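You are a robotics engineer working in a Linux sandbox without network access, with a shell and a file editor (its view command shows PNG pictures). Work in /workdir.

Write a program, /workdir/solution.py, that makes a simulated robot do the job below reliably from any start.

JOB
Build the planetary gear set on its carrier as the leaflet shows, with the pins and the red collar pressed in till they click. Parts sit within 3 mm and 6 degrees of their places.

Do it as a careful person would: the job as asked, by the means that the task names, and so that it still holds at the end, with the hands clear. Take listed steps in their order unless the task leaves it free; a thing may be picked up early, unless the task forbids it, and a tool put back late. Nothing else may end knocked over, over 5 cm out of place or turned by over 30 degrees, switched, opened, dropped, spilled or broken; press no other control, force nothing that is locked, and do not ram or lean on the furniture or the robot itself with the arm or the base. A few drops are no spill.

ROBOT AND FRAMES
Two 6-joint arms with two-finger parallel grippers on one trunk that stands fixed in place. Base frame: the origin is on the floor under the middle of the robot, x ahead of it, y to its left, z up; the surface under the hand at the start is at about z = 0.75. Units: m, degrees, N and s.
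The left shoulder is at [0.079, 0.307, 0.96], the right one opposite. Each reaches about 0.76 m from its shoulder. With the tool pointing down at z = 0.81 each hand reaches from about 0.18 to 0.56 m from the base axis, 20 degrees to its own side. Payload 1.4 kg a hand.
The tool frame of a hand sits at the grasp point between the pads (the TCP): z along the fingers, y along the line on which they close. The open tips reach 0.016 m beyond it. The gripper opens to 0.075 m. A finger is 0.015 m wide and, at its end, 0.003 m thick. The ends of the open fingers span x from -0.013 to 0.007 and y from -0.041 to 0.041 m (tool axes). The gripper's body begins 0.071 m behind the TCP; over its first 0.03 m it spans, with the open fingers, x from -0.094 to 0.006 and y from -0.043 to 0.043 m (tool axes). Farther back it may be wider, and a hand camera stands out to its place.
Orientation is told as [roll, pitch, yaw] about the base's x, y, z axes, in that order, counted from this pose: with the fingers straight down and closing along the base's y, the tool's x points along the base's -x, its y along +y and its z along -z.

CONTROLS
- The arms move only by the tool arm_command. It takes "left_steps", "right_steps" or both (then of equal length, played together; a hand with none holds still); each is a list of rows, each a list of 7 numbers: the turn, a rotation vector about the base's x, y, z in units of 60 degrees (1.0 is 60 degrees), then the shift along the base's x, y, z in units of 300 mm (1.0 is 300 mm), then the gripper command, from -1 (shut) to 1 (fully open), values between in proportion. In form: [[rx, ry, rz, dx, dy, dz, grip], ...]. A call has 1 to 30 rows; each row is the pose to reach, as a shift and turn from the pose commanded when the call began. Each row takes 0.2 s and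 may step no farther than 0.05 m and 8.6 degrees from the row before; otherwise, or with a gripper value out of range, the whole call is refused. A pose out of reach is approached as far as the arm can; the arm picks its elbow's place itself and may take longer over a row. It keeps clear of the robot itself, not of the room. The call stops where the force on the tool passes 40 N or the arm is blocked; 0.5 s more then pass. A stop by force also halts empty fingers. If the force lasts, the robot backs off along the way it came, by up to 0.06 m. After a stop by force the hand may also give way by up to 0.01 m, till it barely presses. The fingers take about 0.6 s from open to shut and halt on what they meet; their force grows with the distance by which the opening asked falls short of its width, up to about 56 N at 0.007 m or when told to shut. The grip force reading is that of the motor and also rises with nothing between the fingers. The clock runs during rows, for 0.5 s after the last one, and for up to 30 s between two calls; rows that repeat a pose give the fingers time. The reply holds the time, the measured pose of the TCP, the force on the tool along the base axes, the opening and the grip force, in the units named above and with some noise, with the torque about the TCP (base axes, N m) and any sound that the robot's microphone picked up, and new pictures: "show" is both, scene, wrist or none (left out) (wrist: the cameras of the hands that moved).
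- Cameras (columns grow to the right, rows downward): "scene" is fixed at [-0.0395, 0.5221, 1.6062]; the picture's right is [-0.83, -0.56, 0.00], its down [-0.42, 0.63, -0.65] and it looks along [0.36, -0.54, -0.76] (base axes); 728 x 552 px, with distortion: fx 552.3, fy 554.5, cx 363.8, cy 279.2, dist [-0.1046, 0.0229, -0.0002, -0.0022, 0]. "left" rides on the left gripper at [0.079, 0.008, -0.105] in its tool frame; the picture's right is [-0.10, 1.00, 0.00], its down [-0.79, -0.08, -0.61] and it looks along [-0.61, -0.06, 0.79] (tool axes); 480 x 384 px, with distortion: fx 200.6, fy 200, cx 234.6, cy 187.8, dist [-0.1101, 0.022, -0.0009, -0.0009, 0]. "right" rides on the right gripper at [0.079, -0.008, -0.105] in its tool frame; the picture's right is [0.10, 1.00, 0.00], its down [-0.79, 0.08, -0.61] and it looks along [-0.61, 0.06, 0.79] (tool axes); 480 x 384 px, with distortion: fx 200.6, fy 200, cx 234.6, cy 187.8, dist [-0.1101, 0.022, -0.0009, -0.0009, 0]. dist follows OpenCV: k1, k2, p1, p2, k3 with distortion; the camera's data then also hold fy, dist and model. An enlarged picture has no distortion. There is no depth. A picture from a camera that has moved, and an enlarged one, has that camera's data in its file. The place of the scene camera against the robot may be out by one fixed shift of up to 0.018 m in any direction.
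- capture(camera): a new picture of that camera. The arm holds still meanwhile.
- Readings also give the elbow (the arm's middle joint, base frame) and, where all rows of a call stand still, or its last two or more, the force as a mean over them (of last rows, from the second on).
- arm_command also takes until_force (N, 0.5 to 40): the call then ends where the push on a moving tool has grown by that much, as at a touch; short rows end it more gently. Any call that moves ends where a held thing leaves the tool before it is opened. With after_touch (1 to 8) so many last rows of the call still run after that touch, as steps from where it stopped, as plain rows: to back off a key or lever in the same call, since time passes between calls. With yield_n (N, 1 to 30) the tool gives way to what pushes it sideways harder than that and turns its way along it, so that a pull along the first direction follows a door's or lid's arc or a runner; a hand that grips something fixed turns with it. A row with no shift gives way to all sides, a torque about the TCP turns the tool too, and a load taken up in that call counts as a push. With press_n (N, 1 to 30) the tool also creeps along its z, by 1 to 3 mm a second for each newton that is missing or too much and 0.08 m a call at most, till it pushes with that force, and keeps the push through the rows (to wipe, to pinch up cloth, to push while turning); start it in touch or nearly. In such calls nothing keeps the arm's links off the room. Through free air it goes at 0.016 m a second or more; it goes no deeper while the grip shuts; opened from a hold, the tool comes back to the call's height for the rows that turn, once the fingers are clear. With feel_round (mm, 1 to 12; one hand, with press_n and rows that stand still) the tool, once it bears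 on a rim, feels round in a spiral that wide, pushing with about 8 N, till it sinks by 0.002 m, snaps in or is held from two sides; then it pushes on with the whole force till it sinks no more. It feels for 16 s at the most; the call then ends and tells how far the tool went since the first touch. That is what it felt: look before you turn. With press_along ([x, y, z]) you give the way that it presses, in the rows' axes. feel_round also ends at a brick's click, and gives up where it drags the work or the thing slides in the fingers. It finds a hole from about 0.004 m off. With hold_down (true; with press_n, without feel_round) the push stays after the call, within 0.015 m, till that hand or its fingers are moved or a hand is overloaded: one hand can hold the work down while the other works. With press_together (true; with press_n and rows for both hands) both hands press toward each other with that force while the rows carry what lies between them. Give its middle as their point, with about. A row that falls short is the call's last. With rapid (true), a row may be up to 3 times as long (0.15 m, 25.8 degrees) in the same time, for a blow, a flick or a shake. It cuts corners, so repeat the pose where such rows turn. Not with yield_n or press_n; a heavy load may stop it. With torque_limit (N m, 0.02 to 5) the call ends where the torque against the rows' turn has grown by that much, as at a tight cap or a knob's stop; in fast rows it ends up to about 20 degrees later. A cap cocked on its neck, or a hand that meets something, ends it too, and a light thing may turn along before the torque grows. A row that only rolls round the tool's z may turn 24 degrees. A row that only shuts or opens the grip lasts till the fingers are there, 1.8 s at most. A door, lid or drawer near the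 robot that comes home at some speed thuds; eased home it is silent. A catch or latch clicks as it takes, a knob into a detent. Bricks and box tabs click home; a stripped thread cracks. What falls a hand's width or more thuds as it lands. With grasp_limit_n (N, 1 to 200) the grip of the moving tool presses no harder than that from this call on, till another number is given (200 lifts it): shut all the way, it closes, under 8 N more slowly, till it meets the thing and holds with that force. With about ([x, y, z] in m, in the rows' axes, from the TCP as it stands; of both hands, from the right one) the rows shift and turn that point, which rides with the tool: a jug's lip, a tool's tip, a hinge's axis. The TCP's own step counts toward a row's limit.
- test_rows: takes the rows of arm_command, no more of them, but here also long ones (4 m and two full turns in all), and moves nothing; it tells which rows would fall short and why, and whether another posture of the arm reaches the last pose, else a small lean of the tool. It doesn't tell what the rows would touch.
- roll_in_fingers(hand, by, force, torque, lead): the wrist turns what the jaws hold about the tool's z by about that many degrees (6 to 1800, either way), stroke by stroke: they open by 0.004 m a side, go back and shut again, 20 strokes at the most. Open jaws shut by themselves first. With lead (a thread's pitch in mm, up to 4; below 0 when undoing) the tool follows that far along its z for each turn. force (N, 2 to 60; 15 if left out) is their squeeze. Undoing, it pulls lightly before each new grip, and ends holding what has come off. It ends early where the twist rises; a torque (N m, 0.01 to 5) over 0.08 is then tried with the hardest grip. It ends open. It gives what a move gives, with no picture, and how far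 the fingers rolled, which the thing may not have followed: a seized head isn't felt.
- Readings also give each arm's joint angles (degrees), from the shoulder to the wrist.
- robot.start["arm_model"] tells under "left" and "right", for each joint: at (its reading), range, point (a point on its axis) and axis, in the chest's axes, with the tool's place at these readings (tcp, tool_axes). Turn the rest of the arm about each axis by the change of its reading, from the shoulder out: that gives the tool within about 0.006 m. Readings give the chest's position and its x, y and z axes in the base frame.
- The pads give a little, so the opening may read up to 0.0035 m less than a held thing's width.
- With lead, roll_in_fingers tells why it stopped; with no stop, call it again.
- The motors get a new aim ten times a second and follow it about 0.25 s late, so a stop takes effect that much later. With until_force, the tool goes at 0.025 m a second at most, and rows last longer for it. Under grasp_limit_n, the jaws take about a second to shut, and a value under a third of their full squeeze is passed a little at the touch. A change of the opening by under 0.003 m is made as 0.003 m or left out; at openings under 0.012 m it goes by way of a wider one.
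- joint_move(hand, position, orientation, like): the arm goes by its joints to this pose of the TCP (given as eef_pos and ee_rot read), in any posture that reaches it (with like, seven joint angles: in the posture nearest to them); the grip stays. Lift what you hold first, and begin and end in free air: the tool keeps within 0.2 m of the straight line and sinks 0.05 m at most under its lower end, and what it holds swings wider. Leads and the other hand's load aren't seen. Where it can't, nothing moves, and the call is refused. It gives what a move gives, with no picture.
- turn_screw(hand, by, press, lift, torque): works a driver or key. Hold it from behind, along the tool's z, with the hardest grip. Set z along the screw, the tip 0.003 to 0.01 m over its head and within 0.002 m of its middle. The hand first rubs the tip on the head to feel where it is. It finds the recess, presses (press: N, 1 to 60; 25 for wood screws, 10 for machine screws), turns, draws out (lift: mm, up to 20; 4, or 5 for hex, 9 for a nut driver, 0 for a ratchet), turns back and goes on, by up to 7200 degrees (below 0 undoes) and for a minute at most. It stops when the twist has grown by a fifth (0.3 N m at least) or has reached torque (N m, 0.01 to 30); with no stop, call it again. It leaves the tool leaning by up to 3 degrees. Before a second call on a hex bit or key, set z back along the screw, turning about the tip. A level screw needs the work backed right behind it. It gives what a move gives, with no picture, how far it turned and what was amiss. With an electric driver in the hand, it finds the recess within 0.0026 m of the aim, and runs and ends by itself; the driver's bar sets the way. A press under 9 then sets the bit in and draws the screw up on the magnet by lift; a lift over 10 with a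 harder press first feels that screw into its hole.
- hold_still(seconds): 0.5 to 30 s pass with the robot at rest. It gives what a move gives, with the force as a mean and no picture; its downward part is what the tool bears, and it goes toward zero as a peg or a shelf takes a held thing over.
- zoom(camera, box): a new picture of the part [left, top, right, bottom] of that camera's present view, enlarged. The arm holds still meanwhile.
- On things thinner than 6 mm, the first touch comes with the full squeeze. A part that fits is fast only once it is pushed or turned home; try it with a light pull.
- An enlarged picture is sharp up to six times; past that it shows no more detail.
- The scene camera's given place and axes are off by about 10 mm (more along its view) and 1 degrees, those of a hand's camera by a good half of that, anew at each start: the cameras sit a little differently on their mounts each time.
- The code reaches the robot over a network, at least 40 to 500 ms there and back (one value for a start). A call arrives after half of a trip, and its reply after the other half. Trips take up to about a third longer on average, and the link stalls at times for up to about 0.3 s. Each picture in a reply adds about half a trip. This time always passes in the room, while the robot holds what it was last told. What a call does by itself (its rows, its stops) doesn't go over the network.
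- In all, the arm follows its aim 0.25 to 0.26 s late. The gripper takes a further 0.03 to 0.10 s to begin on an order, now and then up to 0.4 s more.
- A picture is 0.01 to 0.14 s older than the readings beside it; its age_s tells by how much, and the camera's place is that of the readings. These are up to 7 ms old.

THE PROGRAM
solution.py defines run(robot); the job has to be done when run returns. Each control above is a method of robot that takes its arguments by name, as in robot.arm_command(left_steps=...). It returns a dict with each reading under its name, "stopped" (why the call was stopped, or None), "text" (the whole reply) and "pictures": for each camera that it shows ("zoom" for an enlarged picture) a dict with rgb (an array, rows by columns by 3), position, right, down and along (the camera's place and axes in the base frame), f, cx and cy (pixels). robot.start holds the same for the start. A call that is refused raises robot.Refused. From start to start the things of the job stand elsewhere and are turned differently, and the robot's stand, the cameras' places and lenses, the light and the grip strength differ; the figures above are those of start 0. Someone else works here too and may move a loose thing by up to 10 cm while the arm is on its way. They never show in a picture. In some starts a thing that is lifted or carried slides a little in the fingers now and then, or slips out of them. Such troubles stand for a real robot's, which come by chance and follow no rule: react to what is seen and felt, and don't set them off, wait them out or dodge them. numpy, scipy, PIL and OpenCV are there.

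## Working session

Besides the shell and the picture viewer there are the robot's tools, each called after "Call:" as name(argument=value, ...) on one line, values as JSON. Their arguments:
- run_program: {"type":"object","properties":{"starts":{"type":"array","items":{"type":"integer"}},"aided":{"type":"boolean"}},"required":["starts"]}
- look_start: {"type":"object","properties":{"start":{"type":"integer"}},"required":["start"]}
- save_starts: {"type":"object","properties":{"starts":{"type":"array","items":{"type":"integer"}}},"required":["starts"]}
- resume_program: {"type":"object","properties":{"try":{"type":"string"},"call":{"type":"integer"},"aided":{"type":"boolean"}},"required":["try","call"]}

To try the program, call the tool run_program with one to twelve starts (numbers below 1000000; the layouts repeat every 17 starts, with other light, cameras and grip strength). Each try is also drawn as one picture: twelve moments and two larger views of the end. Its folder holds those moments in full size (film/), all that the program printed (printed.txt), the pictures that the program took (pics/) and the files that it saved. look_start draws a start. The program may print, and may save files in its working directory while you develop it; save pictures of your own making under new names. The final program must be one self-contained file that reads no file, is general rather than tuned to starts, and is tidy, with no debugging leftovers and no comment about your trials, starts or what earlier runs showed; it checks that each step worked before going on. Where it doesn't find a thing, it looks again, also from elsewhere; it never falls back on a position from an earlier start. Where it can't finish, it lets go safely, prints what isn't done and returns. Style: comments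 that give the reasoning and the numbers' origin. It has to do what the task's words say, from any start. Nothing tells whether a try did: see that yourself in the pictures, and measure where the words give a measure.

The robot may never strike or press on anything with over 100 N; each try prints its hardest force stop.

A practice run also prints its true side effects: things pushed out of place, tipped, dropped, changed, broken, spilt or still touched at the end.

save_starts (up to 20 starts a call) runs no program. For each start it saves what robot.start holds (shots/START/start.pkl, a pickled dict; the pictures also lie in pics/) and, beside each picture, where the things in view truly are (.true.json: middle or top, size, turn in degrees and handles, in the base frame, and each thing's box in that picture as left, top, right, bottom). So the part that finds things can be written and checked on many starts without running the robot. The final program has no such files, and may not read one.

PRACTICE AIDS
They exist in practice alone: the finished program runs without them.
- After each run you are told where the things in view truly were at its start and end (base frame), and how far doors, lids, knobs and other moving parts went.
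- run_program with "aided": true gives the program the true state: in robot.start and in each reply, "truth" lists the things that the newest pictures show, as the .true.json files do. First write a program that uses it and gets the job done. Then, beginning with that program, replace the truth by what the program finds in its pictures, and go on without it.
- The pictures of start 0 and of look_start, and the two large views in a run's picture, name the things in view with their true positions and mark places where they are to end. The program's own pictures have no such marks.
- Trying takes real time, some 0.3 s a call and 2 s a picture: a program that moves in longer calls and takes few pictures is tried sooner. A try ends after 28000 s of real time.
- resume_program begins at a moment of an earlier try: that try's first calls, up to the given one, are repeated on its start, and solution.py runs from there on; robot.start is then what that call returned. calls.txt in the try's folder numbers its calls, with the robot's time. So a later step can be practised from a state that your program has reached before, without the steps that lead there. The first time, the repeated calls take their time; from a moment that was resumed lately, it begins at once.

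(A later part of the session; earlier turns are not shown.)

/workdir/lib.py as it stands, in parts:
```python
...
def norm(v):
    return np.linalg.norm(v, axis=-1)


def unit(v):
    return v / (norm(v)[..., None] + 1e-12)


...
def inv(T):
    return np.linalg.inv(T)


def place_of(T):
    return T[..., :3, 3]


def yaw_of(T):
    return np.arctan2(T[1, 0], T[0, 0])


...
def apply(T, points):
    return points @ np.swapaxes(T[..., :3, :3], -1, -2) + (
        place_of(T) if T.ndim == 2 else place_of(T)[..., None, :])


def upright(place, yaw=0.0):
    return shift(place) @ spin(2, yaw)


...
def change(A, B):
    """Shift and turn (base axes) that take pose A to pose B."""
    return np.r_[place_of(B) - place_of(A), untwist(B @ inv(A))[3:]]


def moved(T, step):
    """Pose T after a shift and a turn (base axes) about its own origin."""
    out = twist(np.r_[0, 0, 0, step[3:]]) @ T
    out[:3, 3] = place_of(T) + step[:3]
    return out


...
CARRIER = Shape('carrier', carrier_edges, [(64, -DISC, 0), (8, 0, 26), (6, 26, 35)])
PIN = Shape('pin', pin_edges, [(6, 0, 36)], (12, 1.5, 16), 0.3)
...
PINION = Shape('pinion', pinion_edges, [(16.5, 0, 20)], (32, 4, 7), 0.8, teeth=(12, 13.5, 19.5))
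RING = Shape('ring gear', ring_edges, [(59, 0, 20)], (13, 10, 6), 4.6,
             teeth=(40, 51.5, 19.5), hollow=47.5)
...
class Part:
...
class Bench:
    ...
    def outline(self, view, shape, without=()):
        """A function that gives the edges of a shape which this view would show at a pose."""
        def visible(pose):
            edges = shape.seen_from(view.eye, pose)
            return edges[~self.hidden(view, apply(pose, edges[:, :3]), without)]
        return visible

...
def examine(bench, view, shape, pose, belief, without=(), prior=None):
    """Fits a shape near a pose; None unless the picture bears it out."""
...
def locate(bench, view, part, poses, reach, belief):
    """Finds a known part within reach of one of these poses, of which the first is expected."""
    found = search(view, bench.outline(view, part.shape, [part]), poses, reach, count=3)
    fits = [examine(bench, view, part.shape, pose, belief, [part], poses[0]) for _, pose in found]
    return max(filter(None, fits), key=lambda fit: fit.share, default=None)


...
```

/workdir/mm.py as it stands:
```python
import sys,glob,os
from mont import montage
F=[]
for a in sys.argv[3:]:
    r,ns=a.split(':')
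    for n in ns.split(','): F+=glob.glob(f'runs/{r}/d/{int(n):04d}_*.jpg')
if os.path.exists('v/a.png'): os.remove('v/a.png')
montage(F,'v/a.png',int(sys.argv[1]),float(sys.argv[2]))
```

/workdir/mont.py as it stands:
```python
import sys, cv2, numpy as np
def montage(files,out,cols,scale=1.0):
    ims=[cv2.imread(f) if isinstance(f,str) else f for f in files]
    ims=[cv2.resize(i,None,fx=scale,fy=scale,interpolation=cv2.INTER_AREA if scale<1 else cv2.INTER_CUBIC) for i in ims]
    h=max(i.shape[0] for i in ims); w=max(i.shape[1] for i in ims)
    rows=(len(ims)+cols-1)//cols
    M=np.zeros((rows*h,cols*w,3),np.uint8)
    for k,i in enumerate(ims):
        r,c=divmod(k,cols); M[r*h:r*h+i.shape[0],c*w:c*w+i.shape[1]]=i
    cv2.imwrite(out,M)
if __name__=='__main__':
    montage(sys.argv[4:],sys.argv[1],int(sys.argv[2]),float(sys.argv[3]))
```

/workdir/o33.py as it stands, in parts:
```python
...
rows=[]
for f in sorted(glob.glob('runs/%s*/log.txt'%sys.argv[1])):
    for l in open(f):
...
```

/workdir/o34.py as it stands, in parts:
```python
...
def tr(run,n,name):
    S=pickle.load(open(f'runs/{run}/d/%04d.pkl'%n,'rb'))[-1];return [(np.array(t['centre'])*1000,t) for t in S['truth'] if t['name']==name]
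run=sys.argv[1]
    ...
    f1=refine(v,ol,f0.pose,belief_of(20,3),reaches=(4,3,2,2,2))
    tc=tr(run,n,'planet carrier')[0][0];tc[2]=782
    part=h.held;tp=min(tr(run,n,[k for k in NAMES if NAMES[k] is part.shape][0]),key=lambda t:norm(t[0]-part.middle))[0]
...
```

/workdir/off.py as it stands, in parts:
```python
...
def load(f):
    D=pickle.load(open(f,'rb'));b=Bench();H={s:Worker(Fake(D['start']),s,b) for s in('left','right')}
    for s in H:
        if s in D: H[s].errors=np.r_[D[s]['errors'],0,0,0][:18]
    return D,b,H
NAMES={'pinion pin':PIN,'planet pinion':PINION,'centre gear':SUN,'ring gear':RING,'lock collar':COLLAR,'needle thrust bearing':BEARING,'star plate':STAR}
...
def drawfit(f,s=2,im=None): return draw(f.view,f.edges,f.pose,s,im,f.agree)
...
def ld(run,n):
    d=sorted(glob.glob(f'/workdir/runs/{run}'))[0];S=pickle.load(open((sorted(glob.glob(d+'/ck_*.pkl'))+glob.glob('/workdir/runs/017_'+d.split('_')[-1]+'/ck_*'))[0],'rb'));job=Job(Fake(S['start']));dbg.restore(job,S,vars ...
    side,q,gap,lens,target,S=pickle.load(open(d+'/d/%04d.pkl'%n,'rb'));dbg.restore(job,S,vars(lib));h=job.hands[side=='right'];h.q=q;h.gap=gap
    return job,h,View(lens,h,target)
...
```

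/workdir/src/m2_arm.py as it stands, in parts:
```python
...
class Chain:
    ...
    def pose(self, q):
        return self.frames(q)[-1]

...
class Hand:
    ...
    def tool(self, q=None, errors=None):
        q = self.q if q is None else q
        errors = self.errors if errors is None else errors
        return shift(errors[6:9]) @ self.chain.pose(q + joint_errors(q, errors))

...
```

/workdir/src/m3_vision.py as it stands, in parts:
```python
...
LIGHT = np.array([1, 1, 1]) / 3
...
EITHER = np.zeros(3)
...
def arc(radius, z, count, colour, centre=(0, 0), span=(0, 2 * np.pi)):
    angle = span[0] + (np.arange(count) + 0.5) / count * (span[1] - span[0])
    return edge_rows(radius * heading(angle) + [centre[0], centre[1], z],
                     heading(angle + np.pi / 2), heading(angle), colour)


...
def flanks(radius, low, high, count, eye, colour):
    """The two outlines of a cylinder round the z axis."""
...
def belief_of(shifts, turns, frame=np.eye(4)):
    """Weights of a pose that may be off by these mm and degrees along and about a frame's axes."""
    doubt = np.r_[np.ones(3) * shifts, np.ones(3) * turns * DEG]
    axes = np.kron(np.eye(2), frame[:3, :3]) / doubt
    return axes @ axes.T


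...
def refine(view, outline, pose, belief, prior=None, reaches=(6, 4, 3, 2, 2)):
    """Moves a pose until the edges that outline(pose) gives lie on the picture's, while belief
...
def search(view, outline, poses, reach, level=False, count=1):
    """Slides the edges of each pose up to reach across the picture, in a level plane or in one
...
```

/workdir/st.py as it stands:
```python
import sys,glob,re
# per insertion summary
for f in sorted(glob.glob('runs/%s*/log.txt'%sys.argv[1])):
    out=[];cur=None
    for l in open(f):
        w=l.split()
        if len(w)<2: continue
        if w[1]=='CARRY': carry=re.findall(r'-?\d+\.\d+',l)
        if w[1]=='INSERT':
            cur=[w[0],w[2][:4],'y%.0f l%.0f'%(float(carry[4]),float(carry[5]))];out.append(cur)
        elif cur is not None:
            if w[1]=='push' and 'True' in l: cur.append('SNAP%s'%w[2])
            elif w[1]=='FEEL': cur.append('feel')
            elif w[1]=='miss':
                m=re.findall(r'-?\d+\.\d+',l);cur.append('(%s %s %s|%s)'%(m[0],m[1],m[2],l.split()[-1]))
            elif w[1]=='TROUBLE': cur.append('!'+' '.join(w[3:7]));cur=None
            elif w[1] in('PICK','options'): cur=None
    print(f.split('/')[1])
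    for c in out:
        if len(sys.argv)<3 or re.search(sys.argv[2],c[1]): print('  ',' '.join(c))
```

```bash
cd /workdir && cat > o36.py <<'EOF'
from off import *
import sys,os
def tr(run,n,name):
    S=pickle.load(open(f'runs/{run}/d/%04d.pkl'%n,'rb'))[-1];return [(np.array(t['centre'])*1000,t) for t in S['truth'] if t['name']==name]
out=[]
for f in sorted(sum([glob.glob('runs/%s*/log.txt'%r) for r in sys.argv[1:]],[])):
    run=f.split('/')[1];L=open(f).read().split('\n');first=False;todo=[]
    for l in L:
        w=l.split()
        if len(w)<3: continue
        if w[1]=='PICK': first=True
        if w[1]=='INSERT' and w[2] in('pin','pinion'): cur=int(w[0]);k=0
        if w[1]=='INSERT' and w[2] not in('pin','pinion'): first=False
        if w[1]=='carrier' and first and 'cur' in dir() and int(w[0])>cur and int(w[0])<cur+14:
            k+=1
            if k==3: todo.append((cur,int(w[0]),'pre'));first=False
        if w[1]=='miss' and 'cur' in dir() and int(w[0])<cur+22 and re.search('pinion',l) and not(todo and todo[-1][0]==cur and todo[-1][2]=='miss'): todo.append((cur,int(w[0]),'miss'))
    for cur,n,kind in todo:
      try:
        job,h,v=ld(run,n);c=job.carrier;part=h.held
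        if part is None or part.shape not in(PIN,PINION): continue
        ol=job.bench.outline(v,CARRIER,[c]);f0=refine(v,ol,c.pose,belief_of([2,2,1],[.3,.3,1]),reaches=(9,6,4,3,2,2))
        if f0.support<.5: continue
        tc=tr(run,n,'planet carrier')[0][0];tc[2]=782
        tp,t=min(tr(run,n,[k for k in NAMES if NAMES[k] is part.shape][0]),key=lambda t:norm(t[0]-part.middle))
        ray=unit(part.middle-v.eye);true=place_of(f0.pose)+tp-tc;e=(true-part.middle)@ray
        g=locate(job.bench,v,part,[part.pose],8,belief_of(20,3))
        a=(Part(part.shape,g.pose).middle-part.middle)@ray if g else np.nan
        j2,h2,v2=ld(run,cur);p2=h2.held;g2=locate(j2.bench,v2,p2,[p2.pose],8,belief_of(20,3))
        b=(apply(inv(v2.tool),Part(part.shape,g2.pose).middle)-apply(inv(v.tool),part.middle))@(v.tool[:3,:3].T@ray) if g2 else np.nan
        out.append((run,n,kind,part.shape.name,dbg.tp(v.tool)[4],e,a,b,tp[2],(part.pose[2,3]-f0.pose[2,3]),ray[2],g.support if g else 0,t['tilt'],change(c.pose,f0.pose)[:3],ray))
      except Exception as ex: print(run,n,repr(ex))
pickle.dump(out,open('o36.pkl','wb'))
EOF
time python3 o36.py 032 036 | tail -5
cat > o37.py <<'EOF'
import pickle,numpy as np
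np.set_printoptions(precision=1,suppress=True,linewidth=170)
D=pickle.load(open('o36.pkl','rb'))
for name in('pin','pinion'):
  for r in('032','036'):
    for lo,hi in((0,27),(27,37),(37,70)):
        A=np.array([d[4:8] for d in D if d[0][:3]==r and d[2]=='pre' and d[3]==name and lo<=d[4]<hi])
        if len(A):
            f=lambda x:'%.1f±%.1f'%(np.nanmean(x),np.nanstd(x))
            print(name,r,lo,len(A),'true-est',f(A[:,1]),'true-size(sight)',f(A[:,1]-A[:,2]),'true-size(carry)',f(A[:,1]-A[:,3]),'nan',np.isnan(A[:,2]).sum())
for name,top,ent in(('pin',799.5,0),('pinion',819.5,28)):
    A=np.array([(d[4],d[5],(d[9]-ent)/-d[10],d[12]) for d in D if d[2]=='miss' and d[3]==name and top<d[8]<top+2])
    for lo,hi in((0,27),(27,37),(37,70)):
        m=(A[:,0]>=lo)&(A[:,0]<hi);print(name,'contact',lo,m.sum(),'true-est',f(A[m,1]),'true-contact',f(A[m,1]-A[m,2]))
EOF
python3 o37.py 2>/dev/null
```

```text
pin 032 0 21 true-est 1.4±0.7 true-size(sight) 3.2±2.7 true-size(carry) 1.5±0.9 nan 2
pin 032 27 14 true-est 1.5±0.5 true-size(sight) 2.3±1.3 true-size(carry) 1.3±1.2 nan 0
pin 032 37 5 true-est 1.4±3.5 true-size(sight) 0.4±2.8 true-size(carry) -2.0±2.1 nan 0
pin 036 0 8 true-est 1.8±1.6 true-size(sight) 5.0±4.6 true-size(carry) 1.1±0.5 nan 0
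pin 036 27 16 true-est 1.7±1.3 true-size(sight) 2.1±0.9 true-size(carry) 1.1±1.3 nan 0
pin 036 37 4 true-est 2.4±1.6 true-size(sight) 2.5±3.9 true-size(carry) 0.5±0.7 nan 0
pinion 032 0 19 true-est 1.3±1.0 true-size(sight) -0.0±1.9 true-size(carry) 0.8±2.3 nan 0
pinion 032 27 8 true-est 1.9±1.6 true-size(sight) 1.3±0.8 true-size(carry) 1.4±0.8 nan 0
pinion 032 37 10 true-est 2.1±2.0 true-size(sight) 7.0±11.7 true-size(carry) 6.0±7.3 nan 3
pinion 036 0 8 true-est 0.9±0.9 true-size(sight) 0.1±1.9 true-size(carry) 0.6±2.3 nan 0
pinion 036 27 7 true-est 1.0±1.2 true-size(sight) 1.1±0.9 true-size(carry) 1.4±0.3 nan 0
pinion 036 37 4 true-est 0.7±0.9 true-size(sight) 2.2±1.8 true-size(carry) 2.3±1.3 nan 0
pin contact 0 10 true-est 2.1±0.4 true-contact -0.7±1.3
pin contact 27 12 true-est 2.7±0.8 true-contact 0.1±0.6
pin contact 37 4 true-est 4.9±1.8 true-contact 2.6±2.0
pinion contact 0 6 true-est 1.2±1.3 true-contact 0.1±0.3
pinion contact 27 8 true-est 3.5±1.6 true-contact -0.2±1.4
pinion contact 37 18 true-est 2.7±1.5 true-contact 5.5±36.0
real	0m39.883s
user	0m38.587s
sys	0m0.726s
```

```bash
cd /workdir && sed -n 83,86p src/m1_geometry.py; grep -c "carrier 0.[0-4]" runs/03[26]_*/log.txt | tr '\n' ' '; ./lg 036_start20 505 572 'sink|travel|held' | cut -c1-120; rm -f v/a.png; python3 mm.py 2 0.6 036_start20:569,797
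```

```text
def yaw_of(T):
    return np.arctan2(T[1, 0], T[0, 0])


runs/032_start0/log.txt:0 runs/032_start12/log.txt:0 runs/032_start19/log.txt:0 runs/032_start20/log.txt:14 runs/032_start22/log.txt:0 runs/032_start28/log.txt:0 runs/032_start3/log.txt:288 runs/032_start32/log.txt:0 runs/032_start7/log.txt:0 runs/032_start9/log.txt:0 runs/036_start0/log.txt:0 runs/036_start12/log.txt:0 runs/036_start20/log.txt:15 runs/036_start3/log.txt:0 runs/036_start5/log.txt:1 runs/036_start9/log.txt:0  506 gripped 10.70 [0.2 -0.3 -0.8 0.1 -0.4 0.0]
 507 lifted 10.70 [1.5 -0.1 -0.7] [12.7 -0.1 29.9]
 507 CARRY 1.09 [609.8 48.0 805.8 -8.1 35.3 0.2]
 509 INSERT pin [0.0 35.0 -8.0]
 510 carrier 0.93 259 [0.2 1.0 -2.4 0.2 0.2 0.4]
 514 carrier 0.90 262 [-0.1 0.7 -2.3 0.2 0.2 0.4]
 518 carrier 0.89 237 [0.4 0.6 -1.8 0.1 0.2 0.5]
 524 reached 8.58 entry 8
 525 push 8 [2.4 -1.1 6.9 -0.1 -0.9 -0.1] [-6.1 2.8 6.1] False
 526 push 12 [3.0 -1.1 7.5 0.3 -0.4 -0.1] [-3.6 1.3 5.7] False
 527 carrier 0.21 230 [0.2 1.5 0.5 -0.1 0.0 0.9]
 527 miss [3.8 -0.5 5.8] [0.4 -0.2 0.4] pinion pin [617.0 52.0 800.0] yaw 126.0 tilt 0
 528 CARRY 0.98 [609.5 50.2 804.8 -23.1 37.1 -0.7]
 530 INSERT pin [0.0 35.0 -8.0]
 531 carrier 0.94 258 [-0.0 -0.1 -2.0 0.0 0.1 0.3]
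 535 carrier 0.95 253 [-0.4 0.1 -2.5 0.1 0.2 0.3]
 539 carrier 0.92 235 [-0.2 -0.1 -2.2 0.0 0.1 0.3]
 545 reached 7.92 entry 8
 546 push 8 [2.0 -0.2 7.2 -0.3 -1.0 0.4] [-0.3 1.4 6.3] False
 547 push 12 [1.9 -0.4 7.3 -0.4 -1.1 0.4] [1.4 -0.2 5.1] False
 548 carrier 0.89 226 [-1.3 0.1 -3.6 0.1 0.4 0.3]
 548 miss [5.5 -1.6 8.7] [-0.4 -1.2 0.3] pinion pin [618.0 52.0 800.0] yaw 111.0 tilt 0
 549 CARRY 1.21 [609.5 47.8 805.9 -8.0 35.9 -0.0]
 551 INSERT pin [0.0 35.0 -8.0]
 552 carrier 0.91 263 [0.2 1.1 -2.3 0.2 0.2 0.5]
 556 carrier 0.90 263 [-0.2 0.9 -2.3 0.1 0.2 0.4]
 560 carrier 0.91 244 [0.2 0.9 -2.4 0.1 0.2 0.4]
 566 reached 9.01 entry 8
 567 push 8 [1.2 -1.2 7.7 0.1 -0.4 -0.5] [-3.6 0.9 6.4] False
 568 push 12 [1.6 -0.8 7.7 0.1 -0.4 -0.2] [-3.5 1.8 7.2] False
 569 carrier 0.19 223 [-0.0 1.4 0.7 -0.1 -0.0 0.8]
 569 miss [0.7 0.3 5.4] [0.3 -0.2 0.2] pinion pin [614.0 53.0 800.0] yaw 126.0 tilt 1
 570 CARRY 0.99 [609.3 50.3 804.8 -22.7 37.5 -1.2]
 572 INSERT pin [0.0 35.0 -8.0]
```

View /workdir/v/a.png

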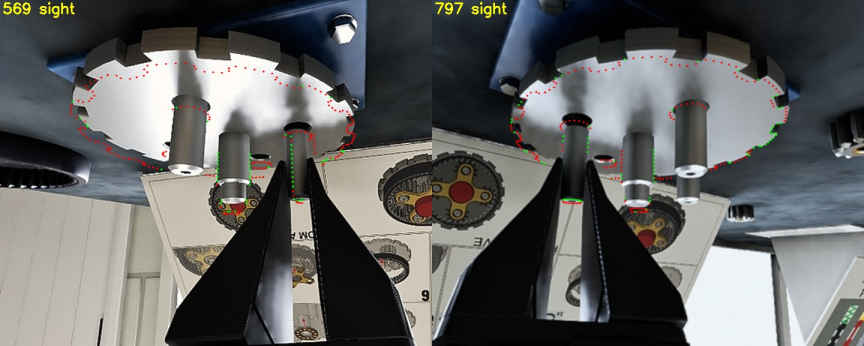

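```bash
cd /workdir && ./lg 036_start20 955 1060 'sink|travel|carrier|push|options' | cut -c1-140 | head -40; rm -f v/a.png; python3 mm.py 3 0.45 036_start20:974,1054,1120
```

```text
 956 PICK left pin [611.7 203.0 781.5 -22.5 44.7 0.6] 0.00
 959 spot pin [7.6] [0.8 1.0 -1.7 -1.2 -1.9 -0.6] [619.6 199.8 767.9] pinion pin [614.0 207.0 768.0] yaw 78.0 tilt 0
 965 spot pin [6.6] [-0.2 -0.4 -1.3 0.2 0.7 0.0] [619.8 201.2 766.1] pinion pin [614.0 207.0 768.0] yaw 78.0 tilt 0
 971 gripped 10.70 [0.6 0.4 0.6 0.0 0.0 0.2]
 972 lifted 10.70 [1.7 -0.4 -0.9] [17.0 -0.0 28.5]
 972 CARRY 26.54 [643.8 14.8 806.2 -23.0 45.0 0.0]
 974 held 1 0.80 [0.0 -0.0 0.1 2.1 6.5 0.1] 10.70 pinion pin [650.0 21.0 827.0] yaw 77.0 tilt 1
 974 INSERT pin [35.0 0.0 -8.0]
 975 held 1 0.63 [-0.1 -0.3 0.2 -4.0 -6.9 0.0] 10.70 pinion pin [650.0 21.0 827.0] yaw 77.0 tilt 1
 979 held 1 0.79 [0.2 0.5 -0.4 3.4 2.4 0.5] 10.70 pinion pin [650.0 18.0 812.0] yaw 78.0 tilt 2
 983 held 1 0.61 [-0.0 -0.0 0.0 -0.3 -3.3 0.1] 10.70 pinion pin [647.0 18.0 802.0] yaw 77.0 tilt 1
 990 reached 7.35 entry 8
 993 held 1 0.71 [-0.0 -0.0 -0.2 -1.6 -1.1 0.5] 10.70 pinion pin [656.0 16.0 800.0] yaw 78.0 tilt 2
 993 miss [5.7 -2.7 3.4] [-2.6 -2.2 0.9] pinion pin [656.0 16.0 800.0] yaw 78.0 tilt 2
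 994 CARRY 11.93 [645.2 14.6 806.8 -24.0 42.6 -0.6]
 996 held 1 0.88 [0.2 0.3 1.1 -1.5 -2.2 -0.1] 10.70 pinion pin [649.0 19.0 828.0] yaw 77.0 tilt 3
 996 INSERT pin [35.0 0.0 -8.0]
 997 held 1 0.69 [-0.1 -0.2 -0.2 0.2 1.0 0.1] 10.70 pinion pin [649.0 19.0 828.0] yaw 77.0 tilt 3
1001 held 1 0.73 [0.1 0.3 -0.7 1.2 -1.1 -0.5] 10.70 pinion pin [651.0 18.0 809.0] yaw 77.0 tilt 6
1005 held 1 0.54 [-0.1 -0.3 -0.3 -0.8 0.7 0.7] 10.70 pinion pin [652.0 16.0 806.0] yaw 77.0 tilt 6
1012 reached 7.63 entry 8
1015 held 1 0.90 [0.1 0.3 -0.2 0.4 -1.3 -0.1] 10.70 pinion pin [658.0 15.0 800.0] yaw 77.0 tilt 4
1015 miss [8.3 -2.7 8.7] [-0.2 -2.4 -0.1] pinion pin [658.0 15.0 800.0] yaw 77.0 tilt 4
1016 CARRY inf [647.9 7.8 807.3 50.9 39.7 -1.4]
1016 TROUBLE the pin cannot be put down as it is held
1017 CARRY 2.54 [655.1 121.6 783.3 -15.0 39.7 -1.4]
1019 held 1 0.66 [0.0 0.0 2.1 -2.9 -3.4 0.0] 10.70 pinion pin [657.0 126.0 800.0] yaw 86.0 tilt 7
1030 touched -0.60
1035 spot pin [7.9 7.1] [6.2 -2.0 -1.5 0.4 -0.6 0.0] [660.0 120.0 768.0] pinion pin [660.0 125.0 768.0] yaw 86.0 tilt 0
1035 socket 0.60 0.63
1037 PICK left pin [658.3 122.0 780.0 -29.0 45.3 0.7] 0.00
1039 spot pin [6.9] [-0.1 -0.1 -0.3 -1.3 -1.3 -0.6] [666.0 117.9 766.5] pinion pin [660.0 125.0 768.0] yaw 86.0 tilt 0
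1045 spot pin [6.3] [-0.2 -0.2 -0.6 -0.0 0.2 -0.1] [665.5 118.3 766.2] pinion pin [660.0 125.0 768.0] yaw 86.0 tilt 0
1051 gripped 10.50 [0.6 -0.1 0.1 -0.1 0.2 -0.2]
1052 lifted 10.50 [-4.3 0.9 -1.3] [16.6 0.1 28.1]
1052 CARRY 25.88 [643.9 14.8 805.6 -23.3 44.9 -0.2]
1054 held 1 0.65 [-1.0 -2.2 -0.8 1.9 -0.2 3.1] 10.50 pinion pin [649.0 20.0 826.0] yaw 92.0 tilt 1
1054 INSERT pin [35.0 0.0 -8.0]
1055 held 1 0.68 [0.8 1.9 0.4 -3.4 0.1 -3.3] 10.50 pinion pin [649.0 20.0 826.0] yaw 92.0 tilt 1
1059 held 1 0.79 [0.1 0.2 -0.3 1.6 0.4 0.2] 10.50 pinion pin [649.0 19.0 812.0] yaw 93.0 tilt 3
```

View /workdir/v/a.png

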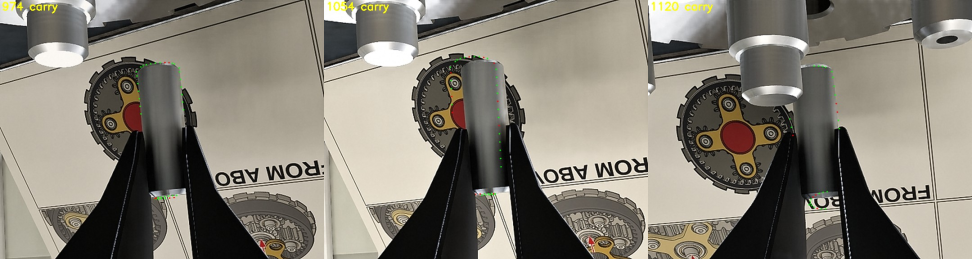

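```bash
cd /workdir && for f in runs/02[6-9]_*/log.txt runs/03*/log.txt; do awk -v f=$f '/PICK/{p=$0} /CARRY/{c=$0} /STOPPED.*held thing/{s=$3; print f, "row", s, "|", p, "|", c; w=1} /FOUND/{if(w){print "      ->",$0; w=0}} /cannot be found/{if(w){print "      -> LOST"; w=0}}' $f; done | sed 's/runs.//; s/.log.txt//' | cut -c1-190
```

```text
026_start5 row 6 |  234 PICK left pin [583.1 178.8 765.9 -12.5 40.0 0.0] |  217 CARRY 18.09 [586.3 184.5 765.9 -15.0 24.1 0.0]
      ->  253 FOUND pin [611.3 207.4 755.8] pinion pin [615.0 207.0 756.0] yaw -110.0 tilt 90
029_start23 row 9 |  990 PICK right ring gear [429.7 -166.7 768.3 8.6 20.4 -2.1] 0.00 | 1005 CARRY 1.59 [468.8 51.8 804.2 35.0 20.1 0.0]
      -> 1009 FOUND ring gear [463.2 -116.7 760.0] ring gear [467.0 -113.0 760.0] yaw -76.0 tilt 0
029_start33 row 7 |  303 PICK left pin [411.0 79.6 767.0 24.9 19.0 -0.0] 0.00 |  265 CARRY 0.38 [457.5 -37.5 805.1 -66.6 26.7 0.2]
      ->  324 FOUND pin [422.2 87.3 756.1] pinion pin [422.0 85.0 756.0] yaw 23.0 tilt 90
030_start12 row 7 | 1215 PICK left star plate [361.1 61.1 778.8 -90.0 25.1 -0.1] 0.00 | 1183 CARRY 2.42 [477.9 58.2 804.5 31.0 30.6 0.0]
      -> 1234 FOUND star plate [343.4 46.2 763.9] star plate [337.0 44.0 764.0] yaw -51.0 tilt 13
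030_start12 row 2 | 1238 PICK left star plate [341.1 52.3 777.8 84.1 -33.8 -11.0] 0.00 | 1183 CARRY 2.42 [477.9 58.2 804.5 31.0 30.6 0.0]
      -> 1305 FOUND star plate [315.2 13.9 760.4] star plate [311.0 12.0 759.0] yaw -43.0 tilt 10
030_start13 row 5 | 1277 PICK right star plate [312.7 52.8 778.4 90.5 25.5 0.1] 0.00 | 1293 CARRY 0.30 [465.0 16.9 820.5 45.5 25.3 -0.1]
      -> 1299 FOUND star plate [348.7 56.1 760.0] star plate [343.0 59.0 760.0] yaw -44.0 tilt 11
030_start19 row 9 |  840 PICK right pinion [419.0 37.4 774.8 29.4 20.1 -0.2] 0.00 |  856 CARRY 0.68 [467.1 -122.1 804.7 86.9 20.0 0.2]
      ->  869 FOUND pinion [360.3 67.8 759.8] planet pinion [354.0 66.0 760.0] yaw -164.0 tilt 180
030_start19 row 23 | 1080 PICK right pinion [277.7 179.7 778.7 134.4 45.3 -0.0] 0.00 | 1198 CARRY 2.90 [510.2 37.6 772.6 15.0 45.3 0.1]
      -> 1204 FOUND pinion [503.9 23.4 760.5] planet pinion [498.0 22.0 760.0] yaw -74.0 tilt 0
030_start4 row 6 |  146 PICK left pin [444.0 -29.2 766.4 -45.5 43.0 -0.0] 0.00 |  128 CARRY 18.08 [457.1 -37.1 766.0 -45.0 22.7 0.0]
      ->  167 FOUND pin [458.3 -43.2 754.4] pinion pin [462.0 -42.0 756.0] yaw -135.0 tilt 90
032_start0 row 9 |  617 PICK right centre gear [261.1 -223.3 771.1 45.6 9.7 0.5] 0.00 |  632 CARRY 17.56 [396.4 -81.1 806.5 34.0 9.9 0.2]
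      ->  639 FOUND centre gear [253.7 -232.0 761.2] centre gear [261.0 -233.0 761.0] yaw 165.0 tilt 0
032_start0 row 6 |  643 PICK right centre gear [249.9 -239.5 770.7 64.1 9.4 -0.0] 0.00 |  632 CARRY 17.56 [396.4 -81.1 806.5 34.0 9.9 0.2]
      ->  662 FOUND centre gear [248.2 -231.1 761.4] centre gear [258.0 -232.0 761.0] yaw 165.0 tilt 0
032_start0 row 7 |  768 PICK left pinion [410.2 86.9 774.9 -42.1 20.0 0.3] 0.00 |  731 CARRY 0.35 [358.1 -78.2 804.9 -2.4 19.8 0.2]
      ->  786 FOUND pinion [415.1 84.2 760.3] planet pinion [426.0 80.0 760.0] yaw 83.0 tilt 0
032_start19 row 30 |  216 PICK left pin [450.0 143.1 765.3 -89.3 43.0 -0.0] 0.00 |  231 CARRY 10.74 [400.0 128.1 787.3 90.0 -45.9 -0.1]
      ->  235 FOUND pin [396.0 105.1 754.3] pinion pin [390.0 104.0 756.0] yaw -102.0 tilt 90
032_start20 row 3 | 2090 PICK left pinion [752.7 313.9 770.8 -11.6 54.8 0.5] 0.00 | 2105 CARRY 3.37 [639.9 11.4 804.7 0.0 55.1 0.1]
      -> 2125 FOUND pinion [701.6 32.9 760.4] planet pinion [698.0 41.0 760.0] yaw -97.0 tilt 180
032_start9 row 10 |  979 PICK right ring gear [554.0 -298.8 772.0 1.0 30.5 -0.4] 0.00 |  996 CARRY 2.23 [518.6 -44.1 805.1 29.6 30.1 0.1]
      -> LOST
036_start0 row 7 |  180 PICK left pin [435.0 316.2 765.6 -11.9 40.0 -0.0] 0.00 |  161 CARRY 20.68 [340.5 122.0 768.2 -105.0 20.0 -0.0]
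      ->  198 FOUND pin [484.0 375.6 755.7] pinion pin [497.0 370.0 756.0] yaw -118.0 tilt 90
036_start0 row 6 |  567 PICK right centre gear [260.5 -225.6 770.8 45.5 9.5 0.1] 0.00 |  533 CARRY 37.29 [397.4 -73.5 796.9 -52.7 24.8 -1.1]
      ->  585 FOUND centre gear [267.6 -219.1 761.5] centre gear [277.0 -220.0 761.0] yaw -168.0 tilt 0
036_start9 row 9 |  771 PICK left pinion [351.3 270.1 774.1 33.6 40.4 -0.2] 0.00 |  786 CARRY 2.39 [552.7 -38.7 804.9 -62.9 39.9 -0.0]
      ->  790 FOUND pinion [333.7 295.1 760.1] planet pinion [334.0 296.0 760.0] yaw 75.0 tilt 180
036_start9 row 7 |  794 PICK left pinion [322.8 299.7 774.0 -15.2 40.0 0.1] 0.00 |  810 CARRY 2.28 [552.8 -39.0 806.2 -62.8 39.9 0.1]
      -> LOST
```

```bash
cd /workdir && python3 st.py 036 'ring|cent|star|coll|bear' | cut -c1-170; ./lg 036_start12 420 445 'sink|travel' | cut -c1-140
```

```text
036_start0
   535 bear y-53 l25 (0.5 -0.6 24.1|1) feel (-0.2 -0.2 1.9|0)
   607 cent y56 l10 (-0.7 -1.5 3.0|0)
   930 ring y41 l16 (0.8 -0.4 0.9|0)
   977 star y-45 l21 (0.8 0.2 5.2|1) feel (1.1 -0.6 -0.7|0)
   1022 coll y38 l0 SNAP20 (0.0 -0.6 0.3|2)
036_start12
   683 bear y52 l25 (-0.1 0.9 26.0|0) feel (-1.1 -1.2 2.4|0)
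   733 cent y-56 l20 (0.1 -0.1 2.3|1)
   1084 ring y31 l30 (0.8 0.2 0.3|1)
   1131 star y-45 l25 (0.4 0.4 5.7|0) feel (-0.1 -0.5 -0.6|0)
   1177 coll y38 l30 SNAP8 (-0.0 -0.4 0.2|0)
036_start20
036_start3
   543 bear y37 l41 (2.1 1.9 33.6|1) feel (-0.2 0.8 25.2|3) feel (-0.1 0.2 23.6|6)
   568 bear y54 l43 (2.1 2.4 33.5|0) feel (0.6 0.1 9.1|2)
   648 cent y33 l40 (1.2 0.8 20.7|2) feel (0.1 0.1 9.3|4)
   976 ring y31 l40 (2.1 0.4 3.1|0)
   1022 star y-46 l40 (1.7 -0.8 4.8|1) feel (1.5 -0.7 -0.6|0)
   1071 coll y37 l40 SNAP23 (0.1 0.6 -0.4|0)
036_start5
   533 bear y-52 l25 (-0.5 0.0 2.5|0)
   618 cent y34 l35 (1.1 1.5 28.7|2) feel (-0.4 -0.3 3.5|2)
   879 ring y31 l41 (5.5 1.0 18.2|2) feel (11.6 13.0 17.8|5)
   901 ring y32 l41 (7.6 6.7 18.8|1)
   919 ring y32 l45 (1.0 2.7 17.9|2) feel (5.2 -3.0 16.9|6)
   941 ring y42 l46 (5.5 6.0 20.8|1)
   959 ring y42 l47 (3.5 0.2 20.1|1) !ring gear does not
   1014 ring y32 l40 (5.8 2.6 16.6|1) feel (5.0 -0.3 -0.2|1)
   1062 star y-45 l25 (1.3 -0.4 6.2|0) feel (0.7 -0.1 1.8|0)
   1108 coll y-22 l30 SNAP8 (0.0 0.1 -0.2|0)
036_start9
   502 bear y52 l25 (0.4 0.6 23.9|1) feel (0.5 -0.0 1.0|0)
   549 cent y33 l20 (-0.8 -0.5 8.8|1)
 420 lifted 10.40 [0.3 -0.2 -1.4] [9.2 -0.1 30.9]
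 420 CARRY 0.54 [546.1 22.4 805.4 -7.6 30.0 0.2]
 422 held 1 0.92 [-0.1 0.3 -9.5 0.3 0.4 -0.0] 10.40 pinion pin [549.0 20.0 812.0] yaw 70.0 tilt 2
 422 INSERT pin [35.0 0.0 -8.0]
 423 held 1 0.75 [0.0 0.0 1.3 -0.6 -4.7 0.1] 10.40 pinion pin [549.0 20.0 812.0] yaw 70.0 tilt 2
 423 carrier 0.93 243 [-0.1 0.7 -0.8 -0.0 0.0 0.1]
 427 held 1 0.82 [0.5 -0.2 -0.6 0.1 0.7 -0.1] 10.40 pinion pin [550.0 20.0 813.0] yaw 70.0 tilt 6
 427 carrier 0.92 244 [-0.4 0.0 -0.9 -0.0 0.0 -0.1]
 431 held 1 0.68 [0.0 0.0 3.1 -1.2 -6.2 0.4] 10.40 pinion pin [548.0 20.0 804.0] yaw 70.0 tilt 6
 431 carrier 0.93 250 [-0.2 0.4 -0.6 -0.0 0.0 -0.0]
 436 reached 9.52 entry 8
 437 push 8 [-2.0 0.2 6.7 0.2 0.4 -0.2] [-1.4 0.0 6.1] False
 438 push 12 [-2.4 0.6 6.4 0.1 0.7 -0.2] [-3.9 1.0 7.8] False
 439 held 1 0.68 [0.8 0.2 5.4 2.4 8.7 -1.4] 10.40 pinion pin [549.0 19.0 795.0] yaw 69.0 tilt 13
 439 carrier 0.88 248 [-2.6 1.5 -2.6 -0.0 0.1 -0.3]
 439 miss [0.9 -0.1 13.8] [2.6 9.3 -1.4] pinion pin [549.0 19.0 795.0] yaw 69.0 tilt 13
 440 CARRY 0.54 [546.6 22.3 805.6 -6.7 29.2 -1.0]
 442 held 1 None None 10.40 pinion pin [552.0 18.0 817.0] yaw 71.0 tilt 9
 442 held 25 0.89 [2.7 -1.3 -6.9 -3.2 -10.4 -1.6] 10.40 pinion pin [552.0 18.0 817.0] yaw 71.0 tilt 9
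 442 CARRY inf [553.1 18.8 813.7 69.9 18.5 1.2]
 442 TROUBLE the pin cannot be put down as it is held
 443 CARRY 1.77 [517.4 140.3 789.7 -15.0 18.5 1.2]
 445 held 1 0.81 [0.0 0.1 -0.1 0.2 0.2 0.0] 10.40 pinion pin [515.0 135.0 792.0] yaw 63.0 tilt 3
```

```bash
cd /workdir && ./lg 036_start5 862 918 'travel' | cut -c1-140 | grep -v "sink [0-9]* .*27\.[0-9]*$" | tail -52
```

```text
 880 held 1 0.58 [0.8 0.5 -0.2 -0.1 -0.0 -2.8] 10.90 ring gear [555.0 62.0 840.0] yaw -130.0 tilt 1
 880 carrier 0.96 116 [0.7 -0.9 1.5 -0.1 -0.1 -0.4]
 881    sink 38 [4.7 -0.6 7.3 0.7 -1.1 -0.2] [-1.1 -2.0 -4.6] 10.90
 882    sink 35 [2.9 -0.5 4.4 0.4 -0.7 -0.0] [0.3 0.4 -3.4] 10.90
 883    sink 32 [1.4 0.0 3.9 0.4 -0.4 -0.1] [0.2 0.1 -3.2] 10.90
 884 held 1 0.56 [2.1 1.5 -0.5 0.1 -0.5 -1.7] 10.90 ring gear [557.0 67.0 830.0] yaw -131.0 tilt 0
 884 carrier 1.00 108 [0.4 -0.9 1.5 -0.0 -0.2 -0.4]
 885    sink 29 [0.5 1.1 -6.0 -0.0 -0.3 -0.5] [1.3 0.4 -4.2] 10.90
 886    sink 27 [0.4 1.0 -4.0 -0.0 -0.3 -0.5] [1.7 1.8 -4.4] 10.90
 887    sink 25 [0.3 1.1 -1.3 -0.0 -0.3 -0.3] [0.5 2.0 -4.5] 10.90
 888 held 1 0.58 [-3.4 -5.3 1.4 -0.3 0.4 2.0] 10.90 ring gear [553.0 66.0 818.0] yaw -129.0 tilt 1
 888 carrier 0.97 125 [1.0 -0.5 1.8 0.0 -0.1 -0.3]
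 889    sink 23 [-1.1 -0.3 7.5 0.1 -0.2 0.1] [-3.2 -2.3 -3.7] 10.90
 890    sink 21.00 [-1.2 -0.0 2.4 -0.2 0.1 0.2] [-0.3 -0.9 -3.8] 10.90
 891    sink 17.99 [-1.3 -0.4 1.4 -0.1 0.0 0.1] [-0.5 0.4 -3.5] 10.90
 892    sink 14.98 [-1.0 0.2 3.4 -0.0 -0.0 0.2] [-1.6 -1.1 -4.6] 10.90
 893    sink 11.97 [0.7 1.2 6.0 0.2 -0.4 0.1] [-1.2 0.4 -2.3] 10.90
 894    sink 8.97 [3.5 0.4 6.6 0.2 -1.4 -0.3] [0.0 1.3 -0.2] 10.90
 894 reached 15.60 entry 20 lowest 2.95
 895 held 1 0.56 [1.1 -0.6 0.7 -0.6 -0.2 -0.7] 10.90 centre gear [560.0 70.0 797.0] yaw 0.0 tilt 0
 895 carrier 0.89 129 [0.9 -1.6 0.6 -0.0 -0.0 -0.4]
 895 miss [5.5 1.0 18.2] [-0.4 -1.7 -0.8] ring gear [560.0 72.0 811.0] yaw -131.0 tilt 2
 896 STOPPED  3 (right hand): it sank and bears again, or is held from two sides
 896 FEEL [[-0.0013, 0.0004, -0.0077]]
 898 held 1 0.34 [4.6 11.1 2.3 -0.7 0.4 -1.1] 10.90 centre gear [560.0 70.0 797.0] yaw -1.0 tilt 0
 898 carrier 0.88 133 [2.0 -2.6 1.8 -0.0 -0.1 -0.6]
 898 miss [11.6 13.0 17.8] [-0.1 -6.9 -2.3] ring gear [560.0 72.0 809.0] yaw -132.0 tilt 5
 899 CARRY 21.51 [516.8 102.6 804.2 32.2 41.2 1.3]
 901 held 1 0.36 [-4.5 -4.0 -0.6 -0.2 1.8 0.0] 10.90 ring gear [550.0 63.0 831.0] yaw -129.0 tilt 4
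 901 INSERT ring gear [-0.0 0.0 0.0]
 902 held 1 0.57 [1.7 -2.3 -2.0 -1.8 1.0 1.7] 10.90 ring gear [550.0 63.0 831.0] yaw -129.0 tilt 4
 902 carrier 0.98 111 [0.7 -0.1 2.2 0.0 -0.2 -0.2]
 903    sink 38 [3.8 -0.8 1.1 0.1 -0.2 0.3] [1.2 0.5 -3.5] 10.90
 904    sink 35 [3.3 0.0 2.1 0.3 -0.5 0.2] [1.6 0.7 -4.1] 10.90
 905    sink 32 [-1.1 -0.9 -2.1 -0.0 -0.2 0.2] [2.2 1.2 -4.5] 10.90
 906 held 1 0.57 [-1.4 -1.0 0.2 0.2 0.2 -1.0] 10.90 ring gear [553.0 65.0 824.0] yaw -131.0 tilt 1
 906 carrier 0.98 109 [0.7 -0.4 2.3 0.0 -0.2 -0.4]
 907    sink 29 [-0.6 -0.2 1.8 0.3 -0.5 -0.5] [1.5 1.4 -4.7] 10.90
 908    sink 27 [-0.0 0.9 3.9 0.4 -0.7 -0.1] [0.8 0.4 -4.3] 10.90
 909    sink 25 [-1.2 1.9 5.4 0.5 -0.3 0.3] [-1.1 -1.5 -4.0] 10.90
 910 held 1 0.56 [-2.1 -2.1 0.5 0.1 0.3 0.0] 10.90 ring gear [554.0 69.0 824.0] yaw -130.0 tilt 0
 910 carrier 0.99 109 [0.6 -0.6 1.6 0.0 -0.1 -0.3]
 911    sink 23 [-2.1 -0.7 -0.3 0.0 0.1 0.1] [-1.6 -2.0 -3.2] 10.90
 912    sink 21.00 [0.3 1.6 0.8 0.1 -0.0 0.1] [-1.8 -1.2 -5.0] 10.90
 913    sink 17.97 [0.9 1.9 3.8 0.2 -0.2 0.1] [0.5 0.6 -2.7] 10.90
 914    sink 14.95 [1.6 2.2 3.9 0.4 -0.6 0.1] [0.5 1.5 -2.2] 10.90
 915    sink 11.92 [2.6 1.7 6.6 0.7 -1.5 -0.1] [0.9 2.4 -1.1] 10.90
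 915 reached 18.51 entry 20 lowest 2.84
 916 held 1 0.64 [3.0 2.6 -0.6 -0.2 -0.3 -0.8] 10.90 ring gear [560.0 72.0 812.0] yaw -130.0 tilt 1
 916 carrier 0.92 135 [0.9 -1.7 1.1 -0.0 -0.1 -0.5]
 916 miss [7.6 6.7 18.8] [0.5 -1.7 -0.7] ring gear [560.0 72.0 812.0] yaw -130.0 tilt 1
 917 CARRY 24.69 [518.8 108.5 806.0 32.4 44.8 1.4]
```

```bash
cd /workdir && rm -f v/a.png; python3 mm.py 2 0.75 036_start5:884,888
```

```text
(no output)
```

View /workdir/v/a.png

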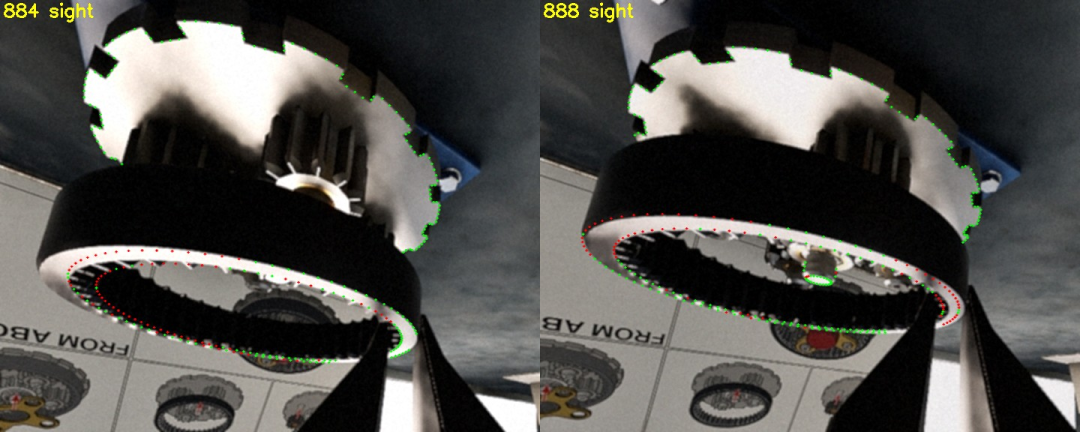

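```bash
cd /workdir && cat > o38.py <<'EOF'
from off import *
import sys,os
def tr(run,n,name):
    S=pickle.load(open(f'runs/{run}/d/%04d.pkl'%n,'rb'))[-1];return [(np.array(t['centre'])*1000,t) for t in S['truth'] if t['name']==name]
def v0(eye,up): return np.vstack([arc(58.7, 20, 100, EITHER), arc(53, 20, 100, -LIGHT)])
def v1(eye,up):
    E=v0(eye,up)
    if unit(eye)[2]>0.65: return E
    foot=arc(58.8,0,100,EITHER)
    return np.vstack([E,foot[foot[:,6:9]@eye>59],flanks(59,1,19,14,eye,EITHER)])
def v2(eye,up):
    E=v0(eye,up)
    if unit(eye)[2]>0.65: return E
    foot=arc(58.8,0,100,-LIGHT)
    return np.vstack([E,foot[foot[:,6:9]@eye>59],flanks(59,1,19,14,eye,-LIGHT)])
rng=np.random.default_rng(0);R=[]
for f in sorted(sum([glob.glob('runs/%s*/log.txt'%r) for r in sys.argv[1:]],[])):
    run=f.split('/')[1];on=False;k=0
    for l in open(f):
        w=l.split()
        if len(w)<3: continue
        if w[1]=='INSERT': on=w[2]=='ring';k=0
        if w[1]=='carrier' and on and k<3:
            k+=1;n=int(w[0]);job,h,v=ld(run,n);c=job.carrier;part=h.held
            if part is None: continue
            f0=refine(v,job.bench.outline(v,CARRIER,[c]),c.pose,belief_of([2,2,1],[.3,.3,1]),reaches=(9,6,4,3,2,2))
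            T=tr(run,n,'ring gear');C=tr(run,n,'planet carrier')
            if f0.support<.5 or not T or not C or T[0][1]['tilt']>1: continue
            tc=C[0][0];tc[2]=782;true=upright(place_of(f0.pose)+T[0][0]-tc-10*Z,yaw_of(part.pose));facing=upright(np.zeros(3),yaw_of(v.tool))
            for rep in range(3):
                prior=moved(true,rng.normal(size=6)*[2,2,1.5,.025,.025,0]);row=[dbg.tp(v.tool)[4]]
                for e,b in((v0,3),(v1,3),(v2,3),(v1,1.5),(v2,1.5)):
                    RING.edges=e;g=locate(job.bench,v,part,[prior],8,belief_of([b,1.5,1.5],[3,3,8],facing))
                    d=(Part(RING,g.pose if g else prior).middle-Part(RING,true).middle)@facing[:3,:3]
                    row+=[*d,g.support if g else 0]
                R.append(row)
R=np.array(R)
for lo,hi in((0,27),(27,37),(37,70)):
    m=(R[:,0]>=lo)&(R[:,0]<hi);print(lo,m.sum())
    for k in range(5): A=R[m,1+4*k:5+4*k];print('   v',k,'mean',A.mean(0),'sd',A.std(0),'max',abs(A[:,:2]).max(0))
EOF
time python3 o38.py 030 032 036
```

```text
0 81
   v 0 mean [-0.14  0.11 -0.05  0.79] sd [1.24 1.06 0.88 0.17] max [4.47 4.88]
   v 1 mean [-0.89  0.51 -0.24  0.73] sd [1.14 0.89 1.37 0.16] max [4.47 3.82]
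   v 2 mean [-1.14  0.56 -0.39  0.72] sd [1.08 0.9  1.42 0.14] max [4.47 3.82]
   v 3 mean [-0.79  0.5  -0.25  0.73] sd [1.19 0.91 1.48 0.17] max [3.31 3.28]
   v 4 mean [-1.02  0.54 -0.36  0.71] sd [1.11 0.86 1.45 0.16] max [3.   3.28]
27 42
   v 0 mean [-0.2   0.18  0.01  0.77] sd [1.84 1.13 0.63 0.18] max [5.52 5.83]
   v 1 mean [-1.36  0.56 -0.2   0.72] sd [0.86 0.5  1.18 0.14] max [2.96 1.62]
   v 2 mean [-1.48  0.59 -0.22  0.76] sd [0.6  0.49 1.1  0.12] max [2.46 1.73]
   v 3 mean [-1.06  0.45  0.05  0.74] sd [1.01 0.65 1.14 0.15] max [2.98 2.3 ]
   v 4 mean [-1.25  0.53 -0.09  0.76] sd [0.65 0.5  1.21 0.12] max [2.63 1.77]
37 66
   v 0 mean [ 0.06 -0.48  0.04  0.7 ] sd [1.72 1.91 0.85 0.17] max [5.73 9.27]
   v 1 mean [-0.86  0.3  -0.01  0.65] sd [2.11 0.64 1.42 0.14] max [7.84 2.62]
   v 2 mean [-0.55  0.17  0.1   0.67] sd [1.9  0.68 1.36 0.15] max [7.59 2.58]
   v 3 mean [-0.8   0.25  0.03  0.66] sd [1.75 0.52 1.42 0.14] max [6.31 2.  ]
   v 4 mean [-0.56  0.15  0.1   0.67] sd [1.65 0.6  1.39 0.14] max [6.35 2.61]
real	1m23.034s
user	1m23.393s
sys	0m0.474s
```

```bash
cd /workdir && cat > o39.py <<'EOF'
from off import *
ims=[]
for run,n in(('036_start5',884),('036_start5',1015),('036_start3',977),('036_start12',1085)):
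    job,h,v=ld(run,n);part=h.held;facing=upright(np.zeros(3),yaw_of(v.tool))
    def v2(eye,up):
        E=np.vstack([arc(58.7, 20, 100, EITHER), arc(53, 20, 100, -LIGHT)])
        foot=arc(58.8,0,100,-LIGHT)
        return np.vstack([E,foot[foot[:,6:9]@eye>59],flanks(59,1,19,14,eye,-LIGHT)])
    RING.edges=v2;g=locate(job.bench,v,part,[part.pose],8,belief_of([3,1.5,1.5],[3,3,8],facing))
    g=examine(job.bench,v,RING,g.pose,belief_of(10,8),[part])
    print(g.support,dbg.d6(part.pose,g.pose));im=drawfit(g,1.3);ims.append(im[150:])
cv2.imwrite('v/a.png',np.vstack([np.hstack(ims[:2]),np.hstack(ims[2:])]))
EOF
rm -f v/a.png; python3 o39.py
```

```text
0.7402427026447278 [-5.91 -4.25  1.98 -0.55  0.73 -0.49]
0.7481400196016228 [-2.59 -2.14  1.13 -0.55  0.11 -2.36]
0.7107914024019387 [ 0.21  0.1   0.   -0.04 -0.09  3.92]
0.8502498345083674 [ 0.28  0.1  -0.09  0.   -0.02 -0.02]
```

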